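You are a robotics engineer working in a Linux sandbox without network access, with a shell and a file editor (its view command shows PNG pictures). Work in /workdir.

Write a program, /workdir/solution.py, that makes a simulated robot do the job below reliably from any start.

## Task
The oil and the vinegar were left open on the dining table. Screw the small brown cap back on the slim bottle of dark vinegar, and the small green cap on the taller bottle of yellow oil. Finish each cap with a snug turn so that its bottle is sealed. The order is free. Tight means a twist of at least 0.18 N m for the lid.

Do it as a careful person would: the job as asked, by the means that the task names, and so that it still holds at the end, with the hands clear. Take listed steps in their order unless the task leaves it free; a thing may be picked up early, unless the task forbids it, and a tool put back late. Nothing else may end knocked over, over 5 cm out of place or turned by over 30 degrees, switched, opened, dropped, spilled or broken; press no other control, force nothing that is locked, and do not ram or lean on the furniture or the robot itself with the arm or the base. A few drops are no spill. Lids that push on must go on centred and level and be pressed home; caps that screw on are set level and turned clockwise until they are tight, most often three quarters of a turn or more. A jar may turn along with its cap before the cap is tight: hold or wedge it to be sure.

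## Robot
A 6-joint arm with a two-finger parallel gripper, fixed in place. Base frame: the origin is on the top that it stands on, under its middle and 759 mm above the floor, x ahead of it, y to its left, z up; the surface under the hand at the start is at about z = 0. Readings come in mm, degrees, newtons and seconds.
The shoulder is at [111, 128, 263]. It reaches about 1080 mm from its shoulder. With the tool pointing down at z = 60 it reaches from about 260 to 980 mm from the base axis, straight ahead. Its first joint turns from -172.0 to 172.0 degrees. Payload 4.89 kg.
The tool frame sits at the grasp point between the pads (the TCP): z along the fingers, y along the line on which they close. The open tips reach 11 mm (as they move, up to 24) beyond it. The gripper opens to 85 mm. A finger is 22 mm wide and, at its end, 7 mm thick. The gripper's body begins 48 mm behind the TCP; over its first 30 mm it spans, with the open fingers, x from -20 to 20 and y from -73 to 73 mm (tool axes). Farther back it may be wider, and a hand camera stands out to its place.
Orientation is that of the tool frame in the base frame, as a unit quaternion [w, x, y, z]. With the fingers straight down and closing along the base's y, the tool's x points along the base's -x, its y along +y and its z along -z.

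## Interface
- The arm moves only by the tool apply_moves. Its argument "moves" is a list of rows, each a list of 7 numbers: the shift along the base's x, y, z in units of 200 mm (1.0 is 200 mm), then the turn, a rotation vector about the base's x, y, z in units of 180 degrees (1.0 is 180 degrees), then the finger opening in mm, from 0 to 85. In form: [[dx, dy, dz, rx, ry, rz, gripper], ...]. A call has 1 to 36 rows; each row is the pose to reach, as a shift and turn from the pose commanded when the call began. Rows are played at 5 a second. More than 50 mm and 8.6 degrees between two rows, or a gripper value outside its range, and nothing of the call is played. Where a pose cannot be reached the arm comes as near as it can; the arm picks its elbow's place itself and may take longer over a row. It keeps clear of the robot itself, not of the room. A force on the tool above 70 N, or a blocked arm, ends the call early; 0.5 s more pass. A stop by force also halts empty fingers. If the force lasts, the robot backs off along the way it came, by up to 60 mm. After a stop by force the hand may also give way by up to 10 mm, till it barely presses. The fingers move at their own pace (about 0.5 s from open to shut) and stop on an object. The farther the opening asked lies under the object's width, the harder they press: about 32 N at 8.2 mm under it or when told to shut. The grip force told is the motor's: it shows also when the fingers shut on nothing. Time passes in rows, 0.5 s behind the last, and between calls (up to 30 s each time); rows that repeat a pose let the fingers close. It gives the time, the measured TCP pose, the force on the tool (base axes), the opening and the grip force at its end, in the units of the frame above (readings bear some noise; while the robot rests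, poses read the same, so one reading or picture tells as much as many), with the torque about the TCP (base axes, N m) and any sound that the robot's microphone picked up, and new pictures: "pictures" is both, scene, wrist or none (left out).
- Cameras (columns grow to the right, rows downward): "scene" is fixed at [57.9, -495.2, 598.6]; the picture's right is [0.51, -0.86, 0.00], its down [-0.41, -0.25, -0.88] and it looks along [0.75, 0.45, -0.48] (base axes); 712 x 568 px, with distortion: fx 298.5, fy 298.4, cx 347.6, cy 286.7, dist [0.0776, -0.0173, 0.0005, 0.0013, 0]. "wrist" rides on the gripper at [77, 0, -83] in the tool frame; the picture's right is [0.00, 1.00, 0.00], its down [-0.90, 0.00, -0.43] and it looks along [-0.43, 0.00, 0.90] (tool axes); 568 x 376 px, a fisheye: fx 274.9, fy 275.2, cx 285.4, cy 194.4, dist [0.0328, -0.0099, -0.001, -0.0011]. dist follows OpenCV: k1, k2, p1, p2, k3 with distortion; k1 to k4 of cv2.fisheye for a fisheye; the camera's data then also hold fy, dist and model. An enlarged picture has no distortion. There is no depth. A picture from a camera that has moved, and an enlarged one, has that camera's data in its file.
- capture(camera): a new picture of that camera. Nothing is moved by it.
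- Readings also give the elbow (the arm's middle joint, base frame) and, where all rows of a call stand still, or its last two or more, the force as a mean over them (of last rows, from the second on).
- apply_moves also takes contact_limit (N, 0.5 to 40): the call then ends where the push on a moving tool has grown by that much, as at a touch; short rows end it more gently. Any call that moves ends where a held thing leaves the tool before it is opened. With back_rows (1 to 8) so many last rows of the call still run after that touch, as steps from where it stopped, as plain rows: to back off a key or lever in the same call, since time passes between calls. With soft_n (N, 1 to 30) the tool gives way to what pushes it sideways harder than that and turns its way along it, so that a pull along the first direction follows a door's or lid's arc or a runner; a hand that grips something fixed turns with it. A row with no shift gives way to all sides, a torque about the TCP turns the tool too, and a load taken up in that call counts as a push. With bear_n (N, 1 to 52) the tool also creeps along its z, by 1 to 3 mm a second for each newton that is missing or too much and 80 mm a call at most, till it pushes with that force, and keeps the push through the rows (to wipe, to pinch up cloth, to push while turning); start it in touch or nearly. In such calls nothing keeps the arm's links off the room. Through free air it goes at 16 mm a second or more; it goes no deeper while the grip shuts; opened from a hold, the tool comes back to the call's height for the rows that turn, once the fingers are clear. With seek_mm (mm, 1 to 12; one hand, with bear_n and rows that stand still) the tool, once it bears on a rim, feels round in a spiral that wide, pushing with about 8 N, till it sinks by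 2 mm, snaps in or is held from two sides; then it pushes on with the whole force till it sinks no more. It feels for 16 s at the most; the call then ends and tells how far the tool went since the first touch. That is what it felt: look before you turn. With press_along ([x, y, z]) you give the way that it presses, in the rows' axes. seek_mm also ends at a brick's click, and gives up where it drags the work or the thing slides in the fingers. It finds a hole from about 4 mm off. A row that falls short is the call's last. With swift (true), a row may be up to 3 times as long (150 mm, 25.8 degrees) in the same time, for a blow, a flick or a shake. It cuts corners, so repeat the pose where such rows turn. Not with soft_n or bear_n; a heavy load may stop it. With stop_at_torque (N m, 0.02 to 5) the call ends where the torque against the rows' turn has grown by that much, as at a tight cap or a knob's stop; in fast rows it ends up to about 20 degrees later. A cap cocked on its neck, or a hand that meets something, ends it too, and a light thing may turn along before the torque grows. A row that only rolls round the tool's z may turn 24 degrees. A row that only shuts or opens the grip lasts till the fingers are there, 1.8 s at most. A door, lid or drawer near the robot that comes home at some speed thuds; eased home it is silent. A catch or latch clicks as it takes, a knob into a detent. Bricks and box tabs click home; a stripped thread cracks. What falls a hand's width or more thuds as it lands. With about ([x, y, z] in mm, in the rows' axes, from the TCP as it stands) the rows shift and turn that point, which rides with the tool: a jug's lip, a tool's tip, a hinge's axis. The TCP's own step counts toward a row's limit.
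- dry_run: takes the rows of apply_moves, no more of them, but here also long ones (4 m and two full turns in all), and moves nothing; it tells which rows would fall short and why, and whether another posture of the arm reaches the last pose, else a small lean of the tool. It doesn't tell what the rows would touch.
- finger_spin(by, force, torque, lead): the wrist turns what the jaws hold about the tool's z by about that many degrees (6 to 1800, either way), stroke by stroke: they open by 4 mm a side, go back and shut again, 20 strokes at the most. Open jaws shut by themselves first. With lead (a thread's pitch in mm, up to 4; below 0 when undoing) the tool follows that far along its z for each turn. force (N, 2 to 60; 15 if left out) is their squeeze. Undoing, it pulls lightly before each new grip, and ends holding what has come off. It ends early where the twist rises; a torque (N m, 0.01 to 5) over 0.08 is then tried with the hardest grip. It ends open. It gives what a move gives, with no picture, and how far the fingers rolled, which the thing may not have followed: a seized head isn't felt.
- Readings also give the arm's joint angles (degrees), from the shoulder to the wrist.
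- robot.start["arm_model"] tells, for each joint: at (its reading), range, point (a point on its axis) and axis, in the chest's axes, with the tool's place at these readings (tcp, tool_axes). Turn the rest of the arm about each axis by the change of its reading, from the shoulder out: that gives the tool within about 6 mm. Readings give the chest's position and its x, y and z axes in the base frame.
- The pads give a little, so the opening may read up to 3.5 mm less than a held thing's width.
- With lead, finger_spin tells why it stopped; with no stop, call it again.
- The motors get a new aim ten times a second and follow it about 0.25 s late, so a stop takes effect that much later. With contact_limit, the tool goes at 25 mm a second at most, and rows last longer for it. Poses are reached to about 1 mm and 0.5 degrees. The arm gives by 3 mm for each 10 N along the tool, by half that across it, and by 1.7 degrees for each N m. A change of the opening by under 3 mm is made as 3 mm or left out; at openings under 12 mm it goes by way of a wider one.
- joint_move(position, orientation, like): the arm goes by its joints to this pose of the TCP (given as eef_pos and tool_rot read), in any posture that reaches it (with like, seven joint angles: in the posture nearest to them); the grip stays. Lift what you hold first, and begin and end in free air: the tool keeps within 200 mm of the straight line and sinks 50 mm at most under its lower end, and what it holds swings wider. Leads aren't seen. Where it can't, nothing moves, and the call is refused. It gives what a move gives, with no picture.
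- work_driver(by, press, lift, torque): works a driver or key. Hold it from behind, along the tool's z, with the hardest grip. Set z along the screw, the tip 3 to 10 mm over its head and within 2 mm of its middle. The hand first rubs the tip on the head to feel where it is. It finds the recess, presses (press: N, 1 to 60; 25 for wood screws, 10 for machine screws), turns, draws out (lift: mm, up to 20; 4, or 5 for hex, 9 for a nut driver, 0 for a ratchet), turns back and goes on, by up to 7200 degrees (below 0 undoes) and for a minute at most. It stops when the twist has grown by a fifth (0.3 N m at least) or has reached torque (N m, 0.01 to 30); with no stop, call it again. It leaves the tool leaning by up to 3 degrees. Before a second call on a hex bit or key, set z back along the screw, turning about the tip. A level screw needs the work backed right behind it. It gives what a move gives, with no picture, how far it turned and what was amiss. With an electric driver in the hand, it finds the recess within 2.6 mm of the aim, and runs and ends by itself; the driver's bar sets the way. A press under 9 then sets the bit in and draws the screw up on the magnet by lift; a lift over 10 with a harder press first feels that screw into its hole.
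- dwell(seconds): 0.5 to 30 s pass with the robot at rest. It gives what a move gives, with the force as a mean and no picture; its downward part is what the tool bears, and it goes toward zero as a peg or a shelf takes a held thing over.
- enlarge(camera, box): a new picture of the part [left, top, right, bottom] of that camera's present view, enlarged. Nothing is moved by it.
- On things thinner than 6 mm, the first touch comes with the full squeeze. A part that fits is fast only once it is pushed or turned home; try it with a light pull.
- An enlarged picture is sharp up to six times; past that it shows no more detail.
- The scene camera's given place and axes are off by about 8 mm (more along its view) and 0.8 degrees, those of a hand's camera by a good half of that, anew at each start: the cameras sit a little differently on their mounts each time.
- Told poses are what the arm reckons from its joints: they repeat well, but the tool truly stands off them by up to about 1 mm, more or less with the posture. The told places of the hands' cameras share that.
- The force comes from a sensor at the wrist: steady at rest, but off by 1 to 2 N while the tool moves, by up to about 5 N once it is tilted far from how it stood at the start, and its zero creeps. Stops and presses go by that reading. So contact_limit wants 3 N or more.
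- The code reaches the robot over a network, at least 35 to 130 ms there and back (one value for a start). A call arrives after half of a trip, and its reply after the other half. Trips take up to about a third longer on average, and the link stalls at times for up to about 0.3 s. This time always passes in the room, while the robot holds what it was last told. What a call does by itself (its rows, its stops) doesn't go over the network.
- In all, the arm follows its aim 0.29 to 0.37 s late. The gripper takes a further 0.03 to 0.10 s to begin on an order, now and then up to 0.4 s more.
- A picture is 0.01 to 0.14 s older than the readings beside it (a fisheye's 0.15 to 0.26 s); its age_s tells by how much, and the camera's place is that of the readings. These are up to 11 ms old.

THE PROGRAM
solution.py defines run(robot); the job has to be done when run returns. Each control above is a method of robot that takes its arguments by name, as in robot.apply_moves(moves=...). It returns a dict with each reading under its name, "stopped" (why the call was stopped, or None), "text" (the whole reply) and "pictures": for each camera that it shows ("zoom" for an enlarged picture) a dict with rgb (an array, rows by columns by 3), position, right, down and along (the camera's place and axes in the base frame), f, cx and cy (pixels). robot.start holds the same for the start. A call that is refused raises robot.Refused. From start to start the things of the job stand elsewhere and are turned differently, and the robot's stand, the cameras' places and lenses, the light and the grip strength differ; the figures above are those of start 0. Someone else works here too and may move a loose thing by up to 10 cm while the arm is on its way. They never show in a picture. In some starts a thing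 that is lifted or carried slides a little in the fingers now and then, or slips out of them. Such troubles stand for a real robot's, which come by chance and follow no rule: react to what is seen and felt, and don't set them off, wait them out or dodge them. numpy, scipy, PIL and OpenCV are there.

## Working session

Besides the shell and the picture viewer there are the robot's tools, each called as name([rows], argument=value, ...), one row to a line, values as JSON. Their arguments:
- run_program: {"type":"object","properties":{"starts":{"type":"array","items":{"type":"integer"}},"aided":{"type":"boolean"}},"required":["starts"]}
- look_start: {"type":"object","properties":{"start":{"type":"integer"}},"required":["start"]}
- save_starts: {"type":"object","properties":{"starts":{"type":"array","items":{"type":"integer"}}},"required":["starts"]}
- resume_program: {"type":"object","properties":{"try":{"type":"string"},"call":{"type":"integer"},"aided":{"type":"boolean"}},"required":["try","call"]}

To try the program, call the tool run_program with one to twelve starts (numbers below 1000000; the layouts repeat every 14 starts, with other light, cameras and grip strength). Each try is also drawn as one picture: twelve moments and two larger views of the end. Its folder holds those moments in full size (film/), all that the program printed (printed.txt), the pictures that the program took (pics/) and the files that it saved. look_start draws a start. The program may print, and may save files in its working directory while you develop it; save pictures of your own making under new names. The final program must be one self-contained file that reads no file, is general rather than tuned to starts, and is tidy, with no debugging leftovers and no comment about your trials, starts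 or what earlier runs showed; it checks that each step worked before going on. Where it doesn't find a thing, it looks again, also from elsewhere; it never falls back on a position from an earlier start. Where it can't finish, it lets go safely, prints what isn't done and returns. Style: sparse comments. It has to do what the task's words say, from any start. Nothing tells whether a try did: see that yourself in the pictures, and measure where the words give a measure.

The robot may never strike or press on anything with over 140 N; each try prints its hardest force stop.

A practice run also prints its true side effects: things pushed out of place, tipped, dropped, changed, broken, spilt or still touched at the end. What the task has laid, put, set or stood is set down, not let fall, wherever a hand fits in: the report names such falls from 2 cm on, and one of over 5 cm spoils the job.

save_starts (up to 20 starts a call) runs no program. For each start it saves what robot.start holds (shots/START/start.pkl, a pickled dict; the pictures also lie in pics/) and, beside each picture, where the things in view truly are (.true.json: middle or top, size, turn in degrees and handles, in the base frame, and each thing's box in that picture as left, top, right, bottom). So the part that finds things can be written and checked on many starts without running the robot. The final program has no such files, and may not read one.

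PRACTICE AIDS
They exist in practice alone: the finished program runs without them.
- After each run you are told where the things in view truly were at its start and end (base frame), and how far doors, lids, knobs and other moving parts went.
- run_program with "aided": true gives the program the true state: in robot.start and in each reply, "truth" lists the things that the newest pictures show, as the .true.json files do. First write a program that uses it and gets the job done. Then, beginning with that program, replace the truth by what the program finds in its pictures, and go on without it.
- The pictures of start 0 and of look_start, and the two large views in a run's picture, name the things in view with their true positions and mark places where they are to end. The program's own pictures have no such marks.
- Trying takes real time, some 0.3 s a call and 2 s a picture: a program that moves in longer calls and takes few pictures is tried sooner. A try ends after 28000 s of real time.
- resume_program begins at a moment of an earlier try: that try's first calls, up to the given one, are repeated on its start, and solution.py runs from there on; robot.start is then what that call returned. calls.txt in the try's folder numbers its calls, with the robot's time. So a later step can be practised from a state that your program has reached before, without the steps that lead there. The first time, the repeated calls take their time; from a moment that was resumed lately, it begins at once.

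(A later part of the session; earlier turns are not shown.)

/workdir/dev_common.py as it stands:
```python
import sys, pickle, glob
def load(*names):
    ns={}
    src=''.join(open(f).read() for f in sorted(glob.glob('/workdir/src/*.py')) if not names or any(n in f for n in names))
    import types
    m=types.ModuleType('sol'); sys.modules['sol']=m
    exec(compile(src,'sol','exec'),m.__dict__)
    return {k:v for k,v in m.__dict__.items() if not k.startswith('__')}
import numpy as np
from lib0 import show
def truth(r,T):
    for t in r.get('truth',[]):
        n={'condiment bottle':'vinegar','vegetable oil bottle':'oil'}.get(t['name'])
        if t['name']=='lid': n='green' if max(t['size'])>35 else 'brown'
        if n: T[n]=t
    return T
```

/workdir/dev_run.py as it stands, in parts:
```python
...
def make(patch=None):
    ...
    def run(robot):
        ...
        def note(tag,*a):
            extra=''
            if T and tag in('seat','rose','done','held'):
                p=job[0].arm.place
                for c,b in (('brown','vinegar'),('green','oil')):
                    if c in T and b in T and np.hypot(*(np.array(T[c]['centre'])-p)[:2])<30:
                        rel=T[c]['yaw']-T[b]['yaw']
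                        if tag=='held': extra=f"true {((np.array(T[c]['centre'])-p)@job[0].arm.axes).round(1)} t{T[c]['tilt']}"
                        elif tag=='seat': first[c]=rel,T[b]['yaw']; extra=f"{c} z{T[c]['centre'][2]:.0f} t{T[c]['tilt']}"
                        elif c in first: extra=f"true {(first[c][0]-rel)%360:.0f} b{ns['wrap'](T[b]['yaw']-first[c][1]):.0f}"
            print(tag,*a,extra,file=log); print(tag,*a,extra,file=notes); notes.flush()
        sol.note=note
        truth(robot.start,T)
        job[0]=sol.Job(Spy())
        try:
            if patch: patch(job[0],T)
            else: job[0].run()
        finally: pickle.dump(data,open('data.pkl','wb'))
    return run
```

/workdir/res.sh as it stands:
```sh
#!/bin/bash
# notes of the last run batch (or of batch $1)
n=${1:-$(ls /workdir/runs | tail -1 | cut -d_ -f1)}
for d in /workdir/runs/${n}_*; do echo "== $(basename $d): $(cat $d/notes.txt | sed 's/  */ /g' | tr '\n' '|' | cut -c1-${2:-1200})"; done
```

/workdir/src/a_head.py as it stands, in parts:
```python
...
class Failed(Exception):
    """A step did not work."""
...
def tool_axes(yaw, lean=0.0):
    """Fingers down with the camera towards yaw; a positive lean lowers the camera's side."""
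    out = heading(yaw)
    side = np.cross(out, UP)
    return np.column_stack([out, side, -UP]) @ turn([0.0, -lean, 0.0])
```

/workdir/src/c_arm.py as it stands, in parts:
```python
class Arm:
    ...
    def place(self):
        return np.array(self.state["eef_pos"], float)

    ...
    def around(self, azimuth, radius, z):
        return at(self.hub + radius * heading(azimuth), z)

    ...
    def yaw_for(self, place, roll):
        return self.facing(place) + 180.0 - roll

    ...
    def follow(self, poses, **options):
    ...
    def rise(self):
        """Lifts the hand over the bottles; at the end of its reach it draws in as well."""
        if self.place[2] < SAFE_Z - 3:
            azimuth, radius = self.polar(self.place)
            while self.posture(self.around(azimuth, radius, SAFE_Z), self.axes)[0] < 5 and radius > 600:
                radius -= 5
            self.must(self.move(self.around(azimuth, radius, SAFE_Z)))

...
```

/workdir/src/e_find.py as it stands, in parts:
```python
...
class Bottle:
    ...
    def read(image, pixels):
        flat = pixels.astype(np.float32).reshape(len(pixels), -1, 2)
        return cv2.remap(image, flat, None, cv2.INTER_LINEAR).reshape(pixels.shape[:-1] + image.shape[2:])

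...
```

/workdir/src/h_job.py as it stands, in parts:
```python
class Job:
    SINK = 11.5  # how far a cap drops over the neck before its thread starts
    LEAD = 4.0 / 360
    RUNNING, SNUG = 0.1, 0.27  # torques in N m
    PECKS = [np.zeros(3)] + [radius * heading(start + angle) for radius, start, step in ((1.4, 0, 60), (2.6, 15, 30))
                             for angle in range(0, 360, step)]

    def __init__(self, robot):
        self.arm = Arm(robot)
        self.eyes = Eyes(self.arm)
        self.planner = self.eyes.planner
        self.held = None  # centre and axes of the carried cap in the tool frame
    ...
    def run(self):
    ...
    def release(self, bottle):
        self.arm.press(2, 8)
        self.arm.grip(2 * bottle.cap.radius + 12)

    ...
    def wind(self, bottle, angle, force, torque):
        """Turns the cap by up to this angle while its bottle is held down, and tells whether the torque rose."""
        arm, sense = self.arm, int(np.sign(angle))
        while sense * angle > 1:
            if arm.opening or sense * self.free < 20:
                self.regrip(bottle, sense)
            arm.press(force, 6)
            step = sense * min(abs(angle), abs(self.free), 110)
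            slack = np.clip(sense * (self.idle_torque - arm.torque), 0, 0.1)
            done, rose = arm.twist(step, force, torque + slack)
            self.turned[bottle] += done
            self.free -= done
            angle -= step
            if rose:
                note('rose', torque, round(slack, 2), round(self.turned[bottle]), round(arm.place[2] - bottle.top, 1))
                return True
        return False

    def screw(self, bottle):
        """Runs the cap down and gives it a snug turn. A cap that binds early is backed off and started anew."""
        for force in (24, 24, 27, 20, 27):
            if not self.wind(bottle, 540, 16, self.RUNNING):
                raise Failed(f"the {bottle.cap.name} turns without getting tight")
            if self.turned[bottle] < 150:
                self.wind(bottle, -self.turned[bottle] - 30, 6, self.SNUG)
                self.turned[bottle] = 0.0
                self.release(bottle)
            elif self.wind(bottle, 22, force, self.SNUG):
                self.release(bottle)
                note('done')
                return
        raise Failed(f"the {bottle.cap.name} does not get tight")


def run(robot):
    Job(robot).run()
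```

run_program(starts=[29,34,36,37,39,41], aided=true)

```text
start 29: the program ran to its end; ended at 190 s after 136 calls; force stops 0; side effects: none; picture: runs/022_start29/film.png
truly, at the start (base frame, mm): condiment bottle middle [337.0, 744.0, 117.0], turned 153.0 degrees; vegetable oil bottle middle [-19.0, 764.0, 137.0], turned 128.0 degrees; pomegranate middle [-160.0, 400.0, 44.0], turned -70.0 degrees; persimmon middle [-228.0, 439.0, 31.0], turned -90.0 degrees; feijoa middle [-160.0, 478.0, 21.0], turned 180.0 degrees; persimmon middle [-93.0, 439.0, 30.0], turned -41.0 degrees; fruit platter middle [-160.0, 400.0, 12.0], turned -90.0 degrees; feijoa middle [-228.0, 361.0, 21.0], turned -60.0 degrees; persimmon middle [-160.0, 320.0, 29.0], turned 82.0 degrees; feijoa middle [-92.0, 361.0, 21.0], turned 60.0 degrees
truly, at the end (base frame, mm): condiment bottle middle [337.0, 743.0, 117.0], turned 121.0 degrees; vegetable oil bottle middle [-20.0, 763.0, 137.0], turned 133.0 degrees; lid middle [-20.0, 763.0, 268.0], turned 17.0 degrees; lid middle [337.0, 743.0, 228.0], turned -52.0 degrees; sunday evening lid middle [-246.0, 754.0, 19.0], turned to -0.0 degrees (shut 0.0, open 85.0); saturday evening lid middle [-246.0, 786.0, 19.0], turned to -0.0 degrees (shut 0.0, open 85.0); friday evening lid middle [-246.0, 818.0, 19.0], turned to -0.0 degrees (shut 0.0, open 85.0); thursday evening lid middle [-246.0, 850.0, 19.0], turned to -0.0 degrees (shut 0.0, open 85.0); wednesday evening lid middle [-246.0, 882.0, 19.0], turned to -0.0 degrees (shut 0.0, open 85.0); tuesday evening lid middle [-246.0, 914.0, 19.0], turned to -0.0 degrees (shut 0.0, open 85.0); sunday morning lid middle [-293.0, 754.0, 19.0], turned to -0.0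 degrees (shut 0.0, open 85.0); saturday morning lid middle [-293.0, 786.0, 19.0], turned to -0.0 degrees (shut 0.0, open 85.0); friday morning lid middle [-293.0, 818.0, 19.0], turned to -0.0 degrees (shut 0.0, open 85.0); weekly pill box middle [-270.0, 850.0, 9.0], turned -90.0 degrees; thursday morning lid middle [-293.0, 850.0, 19.0], turned to -0.0 degrees (shut 0.0, open 85.0); monday evening lid middle [-246.0, 946.0, 19.0], turned to -0.0 degrees (shut 0.0, open 85.0)
truly, parts that move: sunday evening lid turns from 0 (shut) to 85 (open) degrees: -0 at the start, -0 to -0 on the way, -0 at the end; saturday evening lid turns from 0 (shut) to 85 (open) degrees: -0 at the start, -0 to -0 on the way, -0 at the end; friday evening lid turns from 0 (shut) to 85 (open) degrees: -0 at the start, -0 to -0 on the way, -0 at the end; sunday morning lid turns from 0 (shut) to 85 (open) degrees: -0 at the start, -0 to -0 on the way, -0 at the end; thursday evening lid turns from 0 (shut) to 85 (open) degrees: -0 at the start, -0 to -0 on the way, -0 at the end; wednesday evening lid turns from 0 (shut) to 85 (open) degrees: -0 at the start, -0 to -0 on the way, -0 at the end; tuesday evening lid turns from 0 (shut) to 85 (open) degrees: -0 at the start, -0 to -0 on the way, -0 at the end; saturday morning lid turns from 0 (shut) to 85 (open) degrees: -0 at the start, -0 to -0 on the way, -0 at the end
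Both bottles are sealed.

start 34: the program ran to its end; ended at 242 s after 180 calls; force stops 0; side effects: none; picture: runs/022_start34/film.png
truly, at the start (base frame, mm): condiment bottle middle [236.0, 790.0, 117.0], turned 171.0 degrees; vegetable oil bottle middle [76.0, 878.0, 137.0], turned 65.0 degrees; persimmon middle [-78.0, 389.0, 31.0], turned -90.0 degrees; pomegranate middle [-10.0, 350.0, 44.0], turned -70.0 degrees
truly, at the end (base frame, mm): condiment bottle middle [239.0, 790.0, 117.0], turned 147.0 degrees; vegetable oil bottle middle [77.0, 878.0, 137.0], turned 71.0 degrees; lid middle [77.0, 878.0, 268.0], turned 26.0 degrees; lid middle [239.0, 790.0, 228.0], turned -92.0 degrees; tuesday evening lid middle [-96.0, 864.0, 19.0], turned to -0.0 degrees (shut 0.0, open 85.0); monday evening lid middle [-96.0, 896.0, 19.0], turned to -0.0 degrees (shut 0.0, open 85.0); wednesday evening lid middle [-96.0, 832.0, 19.0], turned to -0.0 degrees (shut 0.0, open 85.0); thursday evening lid middle [-96.0, 800.0, 19.0], turned to -0.0 degrees (shut 0.0, open 85.0); friday evening lid middle [-96.0, 768.0, 19.0], turned to -0.0 degrees (shut 0.0, open 85.0); tuesday morning lid middle [-143.0, 864.0, 19.0], turned to -0.0 degrees (shut 0.0, open 85.0); monday morning lid middle [-143.0, 896.0, 19.0], turned to -0.0 degrees (shut 0.0, open 85.0); saturday evening lid middle [-96.0, 736.0, 19.0], turned to -0.0 degrees (shut 0.0, open 85.0); wednesday morning lid middle [-143.0, 832.0, 19.0], turned to -0.0 degrees (shut 0.0, open 85.0); weekly pill box middle [-120.0, 800.0, 9.0], turned -90.0 degrees; thursday morning lid middle [-143.0, 800.0, 19.0], turned to -0.0 degrees (shut 0.0, open 85.0); sunday evening lid middle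 [-96.0, 704.0, 19.0], turned to -0.0 degrees (shut 0.0, open 85.0)
truly, parts that move: thursday evening lid turns from 0 (shut) to 85 (open) degrees: -0 at the start, -0 to -0 on the way, -0 at the end; friday evening lid turns from 0 (shut) to 85 (open) degrees: -0 at the start, -0 to -0 on the way, -0 at the end; wednesday evening lid turns from 0 (shut) to 85 (open) degrees: -0 at the start, -0 to -0 on the way, -0 at the end; saturday evening lid turns from 0 (shut) to 85 (open) degrees: -0 at the start, -0 to -0 on the way, -0 at the end; tuesday evening lid turns from 0 (shut) to 85 (open) degrees: -0 at the start, -0 to -0 on the way, -0 at the end; sunday evening lid turns from 0 (shut) to 85 (open) degrees: -0 at the start, -0 to -0 on the way, -0 at the end; monday evening lid turns from 0 (shut) to 85 (open) degrees: -0 at the start, -0 to -0 on the way, -0 at the end; thursday morning lid turns from 0 (shut) to 85 (open) degrees: -0 at the start, -0 to -0 on the way, -0 at the end
MOVED brown [370.0, 830.0, 9.0] [361.0, 809.0, 9.0] 0 40.1
Trouble: stopped in row 10: the held thing left the tool; the commanded pose is now the measured one.
Both bottles are sealed.

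start 36: the program ran to its end; ended at 196 s after 136 calls; force stops 0; side effects: none; picture: runs/022_start36/film.png
truly, at the start (base frame, mm): condiment bottle middle [701.0, -189.0, 117.0], turned -151.0 degrees; vegetable oil bottle middle [929.0, -53.0, 137.0], turned 93.0 degrees
truly, at the end (base frame, mm): condiment bottle middle [701.0, -190.0, 117.0], turned -152.0 degrees; vegetable oil bottle middle [930.0, -53.0, 137.0], turned 95.0 degrees; lid middle [930.0, -53.0, 268.0], turned -60.0 degrees; lid middle [701.0, -190.0, 228.0], turned -141.0 degrees; monday evening lid middle [846.0, 146.0, 19.0], turned to -0.0 degrees (shut 0.0, open 85.0); medicine saucer middle [980.0, 150.0, 9.0], turned 180.0 degrees; tuesday evening lid middle [814.0, 146.0, 19.0], turned to -0.0 degrees (shut 0.0, open 85.0); wednesday evening lid middle [782.0, 146.0, 19.0], turned to -0.0 degrees (shut 0.0, open 85.0); monday morning lid middle [846.0, 193.0, 19.0], turned to -0.0 degrees (shut 0.0, open 85.0); thursday evening lid middle [750.0, 146.0, 19.0], turned to -0.0 degrees (shut 0.0, open 85.0); tuesday morning lid middle [814.0, 193.0, 19.0], turned to -0.0 degrees (shut 0.0, open 85.0); wednesday morning lid middle [782.0, 193.0, 19.0], turned to -0.0 degrees (shut 0.0, open 85.0); friday evening lid middle [718.0, 146.0, 19.0], turned to -0.0 degrees (shut 0.0, open 85.0); weekly pill box middle [750.0, 170.0, 9.0], turned 180.0 degrees; thursday morning lid middle [750.0, 193.0, 19.0], turned to -0.0 degrees (shut 0.0, open 85.0); saturday evening lid middle [686.0, 146.0, 19.0], turned to -0.0 degrees (shut 0.0, open 85.0)
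truly, parts that move: thursday evening lid turns from 0 (shut) to 85 (open) degrees: -0 at the start, -0 to -0 on the way, -0 at the end; friday evening lid turns from 0 (shut) to 85 (open) degrees: -0 at the start, -0 to -0 on the way, -0 at the end; saturday evening lid turns from 0 (shut) to 85 (open) degrees: -0 at the start, -0 to -0 on the way, -0 at the end; sunday evening lid turns from 0 (shut) to 85 (open) degrees: -0 at the start, -0 to -0 on the way, -0 at the end; wednesday evening lid turns from 0 (shut) to 85 (open) degrees: -0 at the start, -0 to -0 on the way, -0 at the end; tuesday evening lid turns from 0 (shut) to 85 (open) degrees: -0 at the start, -0 to -0 on the way, -0 at the end; monday evening lid turns from 0 (shut) to 85 (open) degrees: -0 at the start, -0 to -0 on the way, -0 at the end; saturday morning lid turns from 0 (shut) to 85 (open) degrees: -0 at the start, -0 to -0 on the way, -0 at the end
Both bottles are sealed.

start 37: the program ran to its end; ended at 219 s after 164 calls; force stops 0; side effects: none; picture: runs/022_start37/film.png
truly, at the start (base frame, mm): condiment bottle middle [163.0, 859.0, 117.0], turned 80.0 degrees; vegetable oil bottle middle [191.0, 673.0, 137.0], turned -30.0 degrees; pomegranate middle [-10.0, 350.0, 44.0], turned -70.0 degrees; feijoa middle [-10.0, 428.0, 21.0], turned 180.0 degrees; persimmon middle [57.0, 389.0, 30.0], turned -41.0 degrees; persimmon middle [-78.0, 389.0, 31.0], turned -90.0 degrees
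truly, at the end (base frame, mm): condiment bottle middle [165.0, 859.0, 117.0], turned 82.0 degrees; vegetable oil bottle middle [192.0, 672.0, 137.0], turned -33.0 degrees; lid middle [192.0, 672.0, 268.0], turned -33.0 degrees; lid middle [165.0, 859.0, 228.0], turned -5.0 degrees; sunday evening lid middle [-96.0, 704.0, 19.0], turned to -0.0 degrees (shut 0.0, open 85.0); saturday evening lid middle [-96.0, 736.0, 19.0], turned to -0.0 degrees (shut 0.0, open 85.0); friday evening lid middle [-96.0, 768.0, 19.0], turned to -0.0 degrees (shut 0.0, open 85.0); persimmon middle [57.0, 389.0, 30.0], turned -41.0 degrees; thursday evening lid middle [-96.0, 800.0, 19.0], turned to -0.0 degrees (shut 0.0, open 85.0); feijoa middle [-10.0, 428.0, 21.0], turned 180.0 degrees
truly, parts that move: tuesday evening lid turns from 0 (shut) to 85 (open) degrees: -0 at the start, -0 to -0 on the way, -0 at the end; wednesday evening lid turns from 0 (shut) to 85 (open) degrees: -0 at the start, -0 to -0 on the way, -0 at the end; monday evening lid turns from 0 (shut) to 85 (open) degrees: -0 at the start, -0 to -0 on the way, -0 at the end; thursday evening lid turns from 0 (shut) to 85 (open) degrees: -0 at the start, -0 to -0 on the way, -0 at the end; tuesday morning lid turns from 0 (shut) to 85 (open) degrees: -0 at the start, -0 to -0 on the way, -0 at the end; monday morning lid turns from 0 (shut) to 85 (open) degrees: -0 at the start, -0 to -0 on the way, -0 at the end; friday evening lid turns from 0 (shut) to 85 (open) degrees: -0 at the start, -0 to -0 on the way, -0 at the end; saturday evening lid turns from 0 (shut) to 85 (open) degrees: -0 at the start, -0 to -0 on the way, -0 at the end
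Trouble: stopped in row 7: the held thing left the tool; the commanded pose is now the measured one.
Both bottles are sealed.

start 39: the program ran to its end; ended at 235 s after 172 calls; force stops 0; side effects: none; picture: runs/022_start39/film.png
truly, at the start (base frame, mm): condiment bottle middle [109.0, 885.0, 117.0], turned -122.0 degrees; vegetable oil bottle middle [60.0, 780.0, 137.0], turned 171.0 degrees
truly, at the end (base frame, mm): condiment bottle middle [109.0, 885.0, 117.0], turned -121.0 degrees; vegetable oil bottle middle [60.0, 780.0, 137.0], turned 178.0 degrees; lid middle [60.0, 780.0, 268.0], turned 31.0 degrees; lid middle [109.0, 885.0, 228.0], turned 56.0 degrees; friday evening lid middle [-96.0, 768.0, 19.0], turned to -0.0 degrees (shut 0.0, open 85.0); thursday evening lid middle [-96.0, 800.0, 19.0], turned to -0.0 degrees (shut 0.0, open 85.0); saturday evening lid middle [-96.0, 736.0, 19.0], turned to -0.0 degrees (shut 0.0, open 85.0); wednesday evening lid middle [-96.0, 832.0, 19.0], turned to -0.0 degrees (shut 0.0, open 85.0); sunday evening lid middle [-96.0, 704.0, 19.0], turned to -0.0 degrees (shut 0.0, open 85.0); tuesday evening lid middle [-96.0, 864.0, 19.0], turned to -0.0 degrees (shut 0.0, open 85.0); monday evening lid middle [-96.0, 896.0, 19.0], turned to -0.0 degrees (shut 0.0, open 85.0); weekly pill box middle [-120.0, 800.0, 9.0], turned -90.0 degrees; friday morning lid middle [-143.0, 768.0, 19.0], turned to -0.0 degrees (shut 0.0, open 85.0); thursday morning lid middle [-143.0, 800.0, 19.0], turned to -0.0 degrees (shut 0.0, open 85.0); saturday morning lid middle [-143.0, 736.0, 19.0], turned to -0.0 degrees (shut 0.0, open 85.0); wednesday morning lid middle [-143.0, 832.0, 19.0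], turned to -0.0 degrees (shut 0.0, open 85.0)
truly, parts that move: tuesday evening lid turns from 0 (shut) to 85 (open) degrees: -0 at the start, -0 to -0 on the way, -0 at the end; wednesday evening lid turns from 0 (shut) to 85 (open) degrees: -0 at the start, -0 to -0 on the way, -0 at the end; monday evening lid turns from 0 (shut) to 85 (open) degrees: -0 at the start, -0 to -0 on the way, -0 at the end; thursday evening lid turns from 0 (shut) to 85 (open) degrees: -0 at the start, -0 to -0 on the way, -0 at the end; friday evening lid turns from 0 (shut) to 85 (open) degrees: -0 at the start, -0 to -0 on the way, -0 at the end; saturday evening lid turns from 0 (shut) to 85 (open) degrees: -0 at the start, -0 to -0 on the way, -0 at the end; sunday evening lid turns from 0 (shut) to 85 (open) degrees: -0 at the start, -0 to -0 on the way, -0 at the end; wednesday morning lid turns from 0 (shut) to 85 (open) degrees: -0 at the start, -0 to -0 on the way, -0 at the end
MOVED brown [352.0, 796.0, 316.0] [254.0, 858.0, 9.0] 0 45.4
Trouble: stopped in row 5: the held thing left the tool; the commanded pose is now the measured one.
Both bottles are sealed.

start 41: the program ran to its end; ended at 185 s after 128 calls; force stops 0; side effects: none; picture: runs/022_start41/film.png
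truly, at the start (base frame, mm): condiment bottle middle [242.0, -624.0, 117.0], turned 7.0 degrees; vegetable oil bottle middle [683.0, -600.0, 137.0], turned -26.0 degrees
truly, at the end (base frame, mm): condiment bottle middle [242.0, -624.0, 117.0], turned 14.0 degrees; vegetable oil bottle middle [682.0, -601.0, 137.0], turned -29.0 degrees; lid middle [682.0, -601.0, 268.0], turned -115.0 degrees; medicine saucer middle [870.0, -445.0, 9.0], turned 135.0 degrees; monday evening lid middle [773.0, -353.0, 19.0], turned to -0.0 degrees (shut 0.0, open 85.0); tuesday evening lid middle [750.0, -331.0, 19.0], turned to -0.0 degrees (shut 0.0, open 85.0); wednesday evening lid middle [727.0, -308.0, 19.0], turned to -0.0 degrees (shut 0.0, open 85.0); monday morning lid middle [806.0, -320.0, 19.0], turned to -0.0 degrees (shut 0.0, open 85.0); thursday evening lid middle [705.0, -285.0, 19.0], turned to -0.0 degrees (shut 0.0, open 85.0); tuesday morning lid middle [783.0, -297.0, 19.0], turned to -0.0 degrees (shut 0.0, open 85.0)
truly, parts that move: sunday evening lid turns from 0 (shut) to 85 (open) degrees: -0 at the start, -0 to -0 on the way, -0 at the end; saturday evening lid turns from 0 (shut) to 85 (open) degrees: -0 at the start, -0 to -0 on the way, -0 at the end; friday evening lid turns from 0 (shut) to 85 (open) degrees: -0 at the start, -0 to -0 on the way, -0 at the end; sunday morning lid turns from 0 (shut) to 85 (open) degrees: -0 at the start, -0 to -0 on the way, -0 at the end; thursday evening lid turns from 0 (shut) to 85 (open) degrees: -0 at the start, -0 to -0 on the way, -0 at the end; monday evening lid turns from 0 (shut) to 85 (open) degrees: -0 at the start, -0 to -0 on the way, -0 at the end; tuesday evening lid turns from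 0 (shut) to 85 (open) degrees: -0 at the start, -0 to -0 on the way, -0 at the end; wednesday evening lid turns from 0 (shut) to 85 (open) degrees: -0 at the start, -0 to -0 on the way, -0 at the end
Both bottles are sealed.
```

```bash
cd /workdir; sed -i 's/cat $d\/notes.txt |/grep -v "^fit\\|^capped" $d\/notes.txt |/' res.sh; bash res.sh 022 800 | sed 's/stopped in row//; s/the commanded pose is now the measured one//'; for s in 34 37 39; do grep -B3 -A2 "^Trouble" runs/022_start$s/log.txt | cut -c1-200; done
```

```text
== 022_start29: grip 34.0 25 |held [ 6.4 0.1 18.1] 0.4 1.0 true [ 7.4 -0.3 17.1] t0|seat 0 [ 0.2 0. 12. ] [2.9 3.4 9.7] 3.1 brown z231 t0|rose 0.1 0.02 253 10.9 true 254 b0|rose 0.1 0.0 275 10.8 true 266 b-9|rose 0.1 0.0 297 10.5 true 269 b-28|rose 0.27 0.04 302 10.5 true 269 b-32|done true 269 b-32|grip 34.2 5 |held [ 1.3 0.2 17.7] 1.1 1.0 true [ 1.9 -0.8 16.6] t0|seat 0 [ 0.5 0.5 12.1] [ 0.8 0.4 12.6] 0.1 green z271 t0|rose 0.1 0.0 248 11.3 true 253 b3|rose 0.27 0.0 256 11.0 true 263 b5|done true 263 b5|Both bottles are sealed.|
== 022_start34: grip 28.5 5 |MOVED brown [370.0, 830.0, 9.0] [361.0, 809.0, 9.0] 0 40.1|Trouble:  10: the held thing left the tool; .|grip 28.3 5 |held [ 0.4 1.3 20.1] 1.1 1.0 true [ 0.8 1.5 18.2] t0|seat 0 [-0.6 -0.2 13. ] [-0.2 0.7 11.1] 3.0 brown z231 t0|rose 0.1 0.0 251 10.8 true 253 b2|rose 0.1 0.04 274 10.3 true 268 b-5|rose 0.27 0.0 295 10.0 true 270 b-24|done true 270 b-24|grip 28.6 6 |held [ 1.5 0.8 17.1] 0.2 1.0 true [ 2.6 0.9 16.2] t0|seat 1 [-1.3 0.5 12.8] [-1.4 0. 12.5] 0.3 green z271 t0|rose 0.1 0.01 252 12.1 true 255 b2|rose 0.27 0.01 260 12.0 true 265 b5|done true 265 b5|Both bottles are sealed.|
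== 022_start36: grip 41.4 10 |held [ 2.2 1. 19.2] 0.3 1.0 true [ 2.6 0.5 17.9] t0|seat 0 [-0.1 0.4 12.6] [ 0.9 0.1 11.5] 0.1 brown z231 t0|rose 0.1 0.05 259 10.8 true 258 b2|rose 0.27 0.04 271 10.5 true 266 b-1|done true 266 b-1|grip 41.6 6 |held [ 1.4 0.8 19.2] 0.3 1.0 true [ 1.4 -0.1 18.3] t0|seat 0 [-0.1 0.4 12.1] [-0.4 0.5 12.4] 0.6 green z271 t0|rose 0.1 0.01 250 11.8 true 251 b2|rose 0.27 0.01 260 11.8 true 262 b2|done true 262 b2|Both bottles are sealed.|
== 022_start37: grip 30.6 5 |Trouble:  7: the held thing left the tool; .|grip 30.5 5 |held [ 0.9 0.6 17.7] 0.3 1.0 true [ 1.7 -0.4 16.6] t1|seat 0 [-0.1 -0.3 12.3] [ 0.7 0.6 11.6] 1.0 brown z231 t0|rose 0.1 0.0 253 11.6 true 250 b-1|rose 0.27 0.0 264 11.3 true 263 b1|done true 263 b2|grip 30.3 15 |held [ 4.3 0.7 18.5] 0.2 1.0 true [ 5.6 -0. 17.8] t0|seat 0 [-0.1 -0. 11.9] [-0.6 -1.2 13.1] 4.3 green z271 t0|rose 0.1 0.02 253 11.7 true 252 b-1|rose 0.1 0.0 275 11.4 true 270 b-4|rose 0.27 0.05 277 10.8 true 271 b-3|done true 270 b-3|Both bottles are sealed.|
== 022_start39: grip 20.1 7 |MOVED brown [352.0, 796.0, 316.0] [254.0, 858.0, 9.0] 0 45.4|Trouble:  5: the held thing left the tool; .|grip 19.8 7 |held [ 1.5 -0.1 18.6] 0.2 1.0 true [ 1.5 0.2 18.5] t0|seat 0 [ 0.5 0.1 11.9] [ 0.6 -0.1 11.8] 1.8 brown z231 t0|rose 0.1 0.03 253 11.8 true 255 b2|rose 0.27 0.07 269 9.8 true 266 b1|done true 266 b1|grip 19.8 5 |held [ 1.6 0.3 18.6] 0.4 1.0 true [ 1.2 0. 18.1] t0|seat 0 [-0.3 0.1 11.7] [-0.4 -0.2 11.6] 0.2 green z271 t0|rose 0.1 0.04 254 11.7 true 255 b4|rose 0.27 0.0 261 10.6 true 263 b7|done true 263 b7|Both bottles are sealed.|
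== 022_start41: grip 34.6 15 |held [ 3.8 0.9 19. ] 0.4 1.0 true [ 3.9 0.5 18. ] t0|seat 0 [ 0.1 0.5 12. ] [-0.1 -1.7 10.8] 4.1 brown z231 t0|rose 0.1 0.0 250 11.7 true 255 b5|rose 0.27 0.0 258 11.6 true 265 b7|done true 265 b7|grip 34.5 5 |held [ 1. 1.2 20. ] 0.3 1.0 true [ 1.6 0.2 18.9] t0|seat 0 [ 0.4 0. 12.6] [ 0.1 0.5 12.8] 0.8 green z271 t0|rose 0.1 0.0 259 12.1 true 254 b-6|rose 0.27 0.0 269 11.9 true 265 b-4|done true 265 b-4|Both bottles are sealed.|
grip 28.5 5 
10     t=40.1 p=361.1,804.1,333.7 yaw=-109.1 tl=5.2 F=-0.4,0.5,-0.5 M=-0.06,-0.05,-0.03 w=0.0  stopped in row 10: the held thing left the tool; the commanded pose is
MOVED brown [370.0, 830.0, 9.0] [361.0, 809.0, 9.0] 0 40.1
Trouble: stopped in row 10: the held thing left the tool; the commanded pose is now the measured one.
3      t=41.8 p=361.1,804.1,333.6 yaw=-109.1 tl=5.2 F=-0.31,0.32,-0.3 M=-0.02,-0.08,-0.02 w=44.5  
3      t=43.1 p=361.2,804.2,368.3 yaw=-109.1 tl=5.2 F=-0.7,0.2,-0.4 M=0,-0.09,-0.03 w=44.5  
3      t=37.4 p=370,830.4,28 yaw=-99.1 tl=4.8 F=-0.43,-0.16,0.31 M=0,-0.09,-0.02 w=31.6  
grip 30.6 5 
10     t=39.2 p=367.2,811.7,238.6 yaw=-99.1 tl=4.8 F=0.1,-0.7,-1.1 M=0.09,0.02,-0.01 w=0.0  stopped in row 7: the held thing left the tool; the commanded pose is 
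Trouble: stopped in row 7: the held thing left the tool; the commanded pose is now the measured one.
3      t=40.9 p=367.3,811.8,238.6 yaw=-99.1 tl=4.8 F=-0.2,-0.31,-0.69 M=0.03,-0.01,0 w=44.0  
3      t=42.2 p=367.1,811.7,273.9 yaw=-99.1 tl=4.8 F=0.1,-0.7,-0.6 M=0.12,0.01,-0.01 w=44.0  
10     t=43.6 p=352,796.2,334.6 yaw=-119.3 tl=7.0 F=-0.5,0.2,0.4 M=-0.02,-0.05,0 w=31.2 lid [352.0, 796.0, 316.0] y-90.0 t0 
9      t=45.4 p=207.8,855.4,335.3 yaw=-126.5 tl=7.0 F=0.1,0.4,0.2 M=-0.05,0.03,0.01 w=0.0  stopped in row 5: the held thing left the tool; the commanded pose is 
MOVED brown [352.0, 796.0, 316.0] [254.0, 858.0, 9.0] 0 45.4
Trouble: stopped in row 5: the held thing left the tool; the commanded pose is now the measured one.
3      t=47.2 p=208.2,855.5,335.2 yaw=-126.5 tl=7.0 F=-0.15,-0.07,0.14 M=-0.03,0.02,0.01 w=44.5  
13     t=50.7 p=287.7,511.1,469.9 yaw=-127.8 tl=0.1 F=0.2,-0.4,-0.1 M=0.06,0.05,0.01 w=44.5  
```

```bash
cd /workdir && for s in 29 34 37; do echo == $s; grep -n "" runs/022_start$s/log.txt | grep -B1 -A14 -m$([ $s = 37 ] && echo 3 || echo 1) "rose 0.1" | tail -16 | sed -E 's/^[0-9]+://; s/ p=[-0-9.]+,[-0-9.]+,/ z=/; s/\[[^]]*\] //g; s/ tl=[0-9.]+//; s/stopped in row/S/' | cut -c1-150; done
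```

```text
== 29
17bsps t=86.4 z=243.9 yaw=146.8 F=0.3,0.3,1.3 M=0.01,0.03,-0.1 w=30.8 cond y153.0 t0 | lid y-5.0 t0 S 7: the torque grew by the amount asked; the comm
rose 0.1 0.02 253 10.9 true 254 b0
6bsp   t=88.3 z=243.8 yaw=147.4 F=-0.65,-2.18,19.07 M=-0.03,0.13,-0.14 w=30.8 cond y154.0 t0 | lid y-5.0 t0 
5bsps  t=91.2 z=243.9 yaw=126.1 F=-1.9,-1.1,23.5 M=0.07,-0.01,0.2 w=31.2 cond y143.0 t0 | lid y-26.0 t0 
6bsp   t=93.2 z=243.8 yaw=126.2 F=0.32,0.32,17.35 M=0.02,0.01,0.03 w=30.8 cond y143.0 t0 | lid y-26.0 t0 
9bsps  t=94.1 z=243.8 yaw=125.5 F=0,0.7,0.2 M=-0.06,-0.02,-0.07 w=31.2 cond y144.0 t0 | lid y-26.0 t0 S 2: the torque grew by the amount asked; the co
rose 0.1 0.0 275 10.8 true 266 b-9
6bsp   t=96.0 z=243.7 yaw=125.7 F=-1.29,-1.71,19.26 M=-0.02,0.03,-0.08 w=31.2 cond y144.0 t0 | lid y-26.0 t0 
5bsps  t=98.5 z=243.6 yaw=104.5 F=-0.4,0.9,25.1 M=0.01,0.07,0.27 w=31.2 cond y127.0 t0 | lid y-47.0 t0 
6bsp   t=100.5 z=243.6 yaw=104.5 F=0.42,-0.25,17.44 M=0.07,0.07,0.04 w=31.2 cond y127.0 t0 | lid y-47.0 t0 
5bsps  t=101.4 z=243.5 yaw=103.2 F=-0.5,0.3,1.5 M=-0.02,-0.06,-0.03 w=31.2 cond y125.0 t0 | lid y-48.0 t0 S 2: the torque grew by the amount asked; th
rose 0.1 0.0 297 10.5 true 269 b-28
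6bsp   t=103.4 z=243.5 yaw=103.3 F=-1.65,-2.06,20.83 M=0.04,0.1,-0.03 w=31.2 cond y125.0 t0 | lid y-48.0 t0 
5bsps  t=104.5 z=243.5 yaw=99.1 F=-0.7,-0.3,2.9 M=0,-0.08,-0.11 w=31.2 cond y121.0 t0 | lid y-52.0 t0 S 3: the torque grew by the amount asked; the co
rose 0.27 0.04 302 10.5 true 269 b-32
8bsp   t=106.8 z=243.5 yaw=99.3 F=-0.47,-0.03,2.09 M=0.02,-0.06,-0.03 w=31.2 cond y121.0 t0 | lid y-52.0 t0 
== 34
17bsps t=125.6 z=243.8 yaw=156.7 F=-1.5,0.7,1.5 M=-0.16,-0.04,-0.04 w=30.8 cond y173.0 t0 | lid y-49.0 t0 S 7: the torque grew by the amount asked; th
rose 0.1 0.0 251 10.8 true 253 b2
6bsp   t=127.5 z=243.7 yaw=156.8 F=-0.34,-2.61,19.02 M=-0.17,0.14,-0.11 w=31.2 cond y174.0 t0 | lid y-49.0 t0 
5bsps  t=130.4 z=243.3 yaw=135.7 F=0,-1.8,24.7 M=-0.08,-0.03,0.11 w=31.2 cond y168.0 t0 | lid y-69.0 t0 
6bsp   t=132.3 z=243.3 yaw=135.7 F=0.52,0.3,17.45 M=-0.02,-0.04,-0.04 w=31.2 cond y168.0 t0 | lid y-69.0 t0 
9bsps  t=133.2 z=243.3 yaw=133.8 F=0.1,0.3,1.3 M=-0.05,0.02,-0.04 w=31.2 cond y166.0 t0 | lid y-71.0 t0 S 2: the torque grew by the amount asked; the 
rose 0.1 0.04 274 10.3 true 268 b-5
6bsp   t=135.1 z=243.2 yaw=134.3 F=-0.24,-1.52,18.95 M=-0.06,0.02,0.07 w=31.2 cond y166.0 t0 | lid y-71.0 t0 
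5bsps  t=137.6 z=243 yaw=113.3 F=-0.5,-0.7,2.3 M=-0.04,0.03,-0.05 w=31.2 cond y147.0 t0 | lid y-92.0 t0 S 5: the torque grew by the amount asked; the 
rose 0.27 0.0 295 10.0 true 270 b-24
8bsp   t=139.8 z=243 yaw=113.3 F=-0.11,0.22,1.8 M=-0.02,0.05,-0.02 w=30.8 cond y147.0 t0 | lid y-92.0 t0 
3      t=141.3 z=243 yaw=113.3 F=0.19,0.31,0.06 M=-0.01,0.01,-0.01 w=43.9 cond y147.0 t0 | lid y-92.0 t0 
done true 270 b-24
3      t=142.6 z=277.6 yaw=113.3 F=0,0.3,-0.4 M=-0.04,0,-0.01 w=44.5 cond y147.0 t0 | lid y-92.0 t0 
1      t=143.5 z=277.5 yaw=113.3 F=-0.06,0.24,-0.37 M=-0.01,0,-0.01 w=44.5 cond y147.0 t0 | lid y-92.0 t0 
fit 0.91 
== 37
5bsps  t=205.9 z=284.3 yaw=133.1 F=0.4,-0.1,24.3 M=-0.26,-0.04,-0.02 w=36.4 vege y-33.0 t0 | lid y-34.0 t0 | lid y-5.0 t0 
6bsp   t=207.8 z=284.4 yaw=133.1 F=0.15,0.63,17.41 M=0.01,-0.18,0.04 w=36.4 vege y-33.0 t0 | lid y-34.0 t0 | lid y-5.0 t0 
8bsps  t=208.7 z=284.4 yaw=132.8 F=-0.4,-0.3,0.5 M=-0.01,-0.08,-0.11 w=36.4 vege y-34.0 t0 | lid y-34.0 t0 | lid y-5.0 t0 S 2: the torque grew by the 
rose 0.1 0.0 275 11.4 true 270 b-4
6bsp   t=210.6 z=284.4 yaw=132.7 F=-0.9,-1.94,19.59 M=-0.03,-0.12,-0.05 w=36.4 vege y-33.0 t0 | lid y-34.0 t0 | lid y-5.0 t0 
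5bsps  t=211.6 z=283.8 yaw=130.8 F=0.3,0.1,1.3 M=-0.05,-0.06,-0.04 w=36.4 vege y-33.0 t0 | lid y-34.0 t0 | lid y-5.0 t0 S 3: the torque grew by the am
rose 0.27 0.05 277 10.8 true 271 b-3
8bsp   t=213.9 z=283.8 yaw=131.1 F=0.21,0.23,1.57 M=0.15,0.01,-0.01 w=36.4 vege y-33.0 t0 | lid y-33.0 t0 | lid y-5.0 t0 
3      t=215.4 z=283.7 yaw=131.1 F=0.11,0.34,0.13 M=-0.01,0.01,-0.01 w=49.6 vege y-33.0 t0 | lid y-33.0 t0 | lid y-5.0 t0 
done true 270 b-3
3      t=216.7 z=319.1 yaw=131.1 F=-0.1,-0.3,-0.1 M=0.05,-0.02,0 w=49.6 vege y-33.0 t0 | lid y-33.0 t0 | lid y-5.0 t0 
1      t=217.6 z=318.9 yaw=131.1 F=-0.07,-0.28,-0.41 M=0.05,-0.06,0 w=49.6 vege y-33.0 t0 | lid y-33.0 t0 | lid y-5.0 t0 
fit 0.91 
capped 
2      t=219.0 z=334.9 yaw=131.1 F=-0.3,0,0 M=0,-0.03,0.01 w=49.6 vege y-33.0 t0 | lid y-33.0 t0 | lid y-5.0 t0 
Both bottles are sealed.
```

```bash
cd /workdir && python - <<'EOF'
p='src/h_job.py'; s=open(p).read()
s=s.replace("    RUNNING, SNUG = 0.1, 0.27  # torques in N m","    RUNNING, SNUG, MOST = 0.1, 0.24, 0.45  # torques in N m")
old=s[s.index('    def screw('):s.index('def run(robot)')]
new='''    def screw(self, bottle):
        """Runs the cap down, gives it a snug turn and tries it. A cap that binds early is started anew."""
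        for _ in range(4):
            if not self.wind(bottle, 540, 16, self.RUNNING):
                raise Failed(f"the {bottle.cap.name} turns without getting tight")
            if self.turned[bottle] < 150:
                self.wind(bottle, -self.turned[bottle] - 30, 6, self.SNUG)
                self.turned[bottle] = 0.0
                self.release(bottle)
                continue
            # The push keeps the bottle from turning along; the pads carry about as much as they squeeze.
            force = min(self.arm.state["gripper_force"], 28.0)
            self.wind(bottle, 24, force, self.MOST)
            note('firm', force, round(self.turned[bottle]), round(self.arm.place[2] - bottle.top, 1))
            if self.wind(bottle, 15, force, self.SNUG):
                self.release(bottle)
                note('done')
                return
        raise Failed(f"the {bottle.cap.name} does not get tight")


'''
s=s.replace(old,new)
s=s.replace("note('rose', torque, round(slack, 2), round(self.turned[bottle]), round(arm.place[2] - bottle.top, 1))","note('rose', torque, round(self.turned[bottle]))")
open(p,'w').write(s)
p='dev_run.py'; s=open(p).read()
s=s.replace("'rose','done'","'rose','firm','done'")
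s=s.replace("""        finally: pickle""","""            if T: print('END',{k:(v['centre'][2],v['tilt']) for k,v in T.items()},file=notes); notes.flush()
            a=job[0].arm; a.rise(); az=job[0].eyes.azimuth
            for z in (az-75*np.sign(az or 1),):
                p=a.around(z,400,600); a.follow(a.way(a.pose,(p,sol.tool_axes(a.yaw_for(p,0),30)),swing=True)); robot.capture(camera='wrist')
        finally: pickle""")
open(p,'w').write(s)
EOF
cat > res.sh <<'EOF'
#!/bin/bash
# notes of the last run batch (or of batch $1); $2 = regex of lines to leave out
n=${1:-$(ls /workdir/runs | tail -1 | cut -d_ -f1)}
for d in /workdir/runs/${n}_*; do echo "== $(basename $d | cut -c10-): $(grep -Ev "^(fit|capped|Both${2:+|$2})" $d/notes.txt | sed "s/  */ /g; s/stopped in row//; s/; the commanded pose is now the measured one//; s/'//g; s/\.0\b//g" | tr '\n' '|' | cut -c1-${3:-900})"; done
EOF
```

```text
(no output)
```

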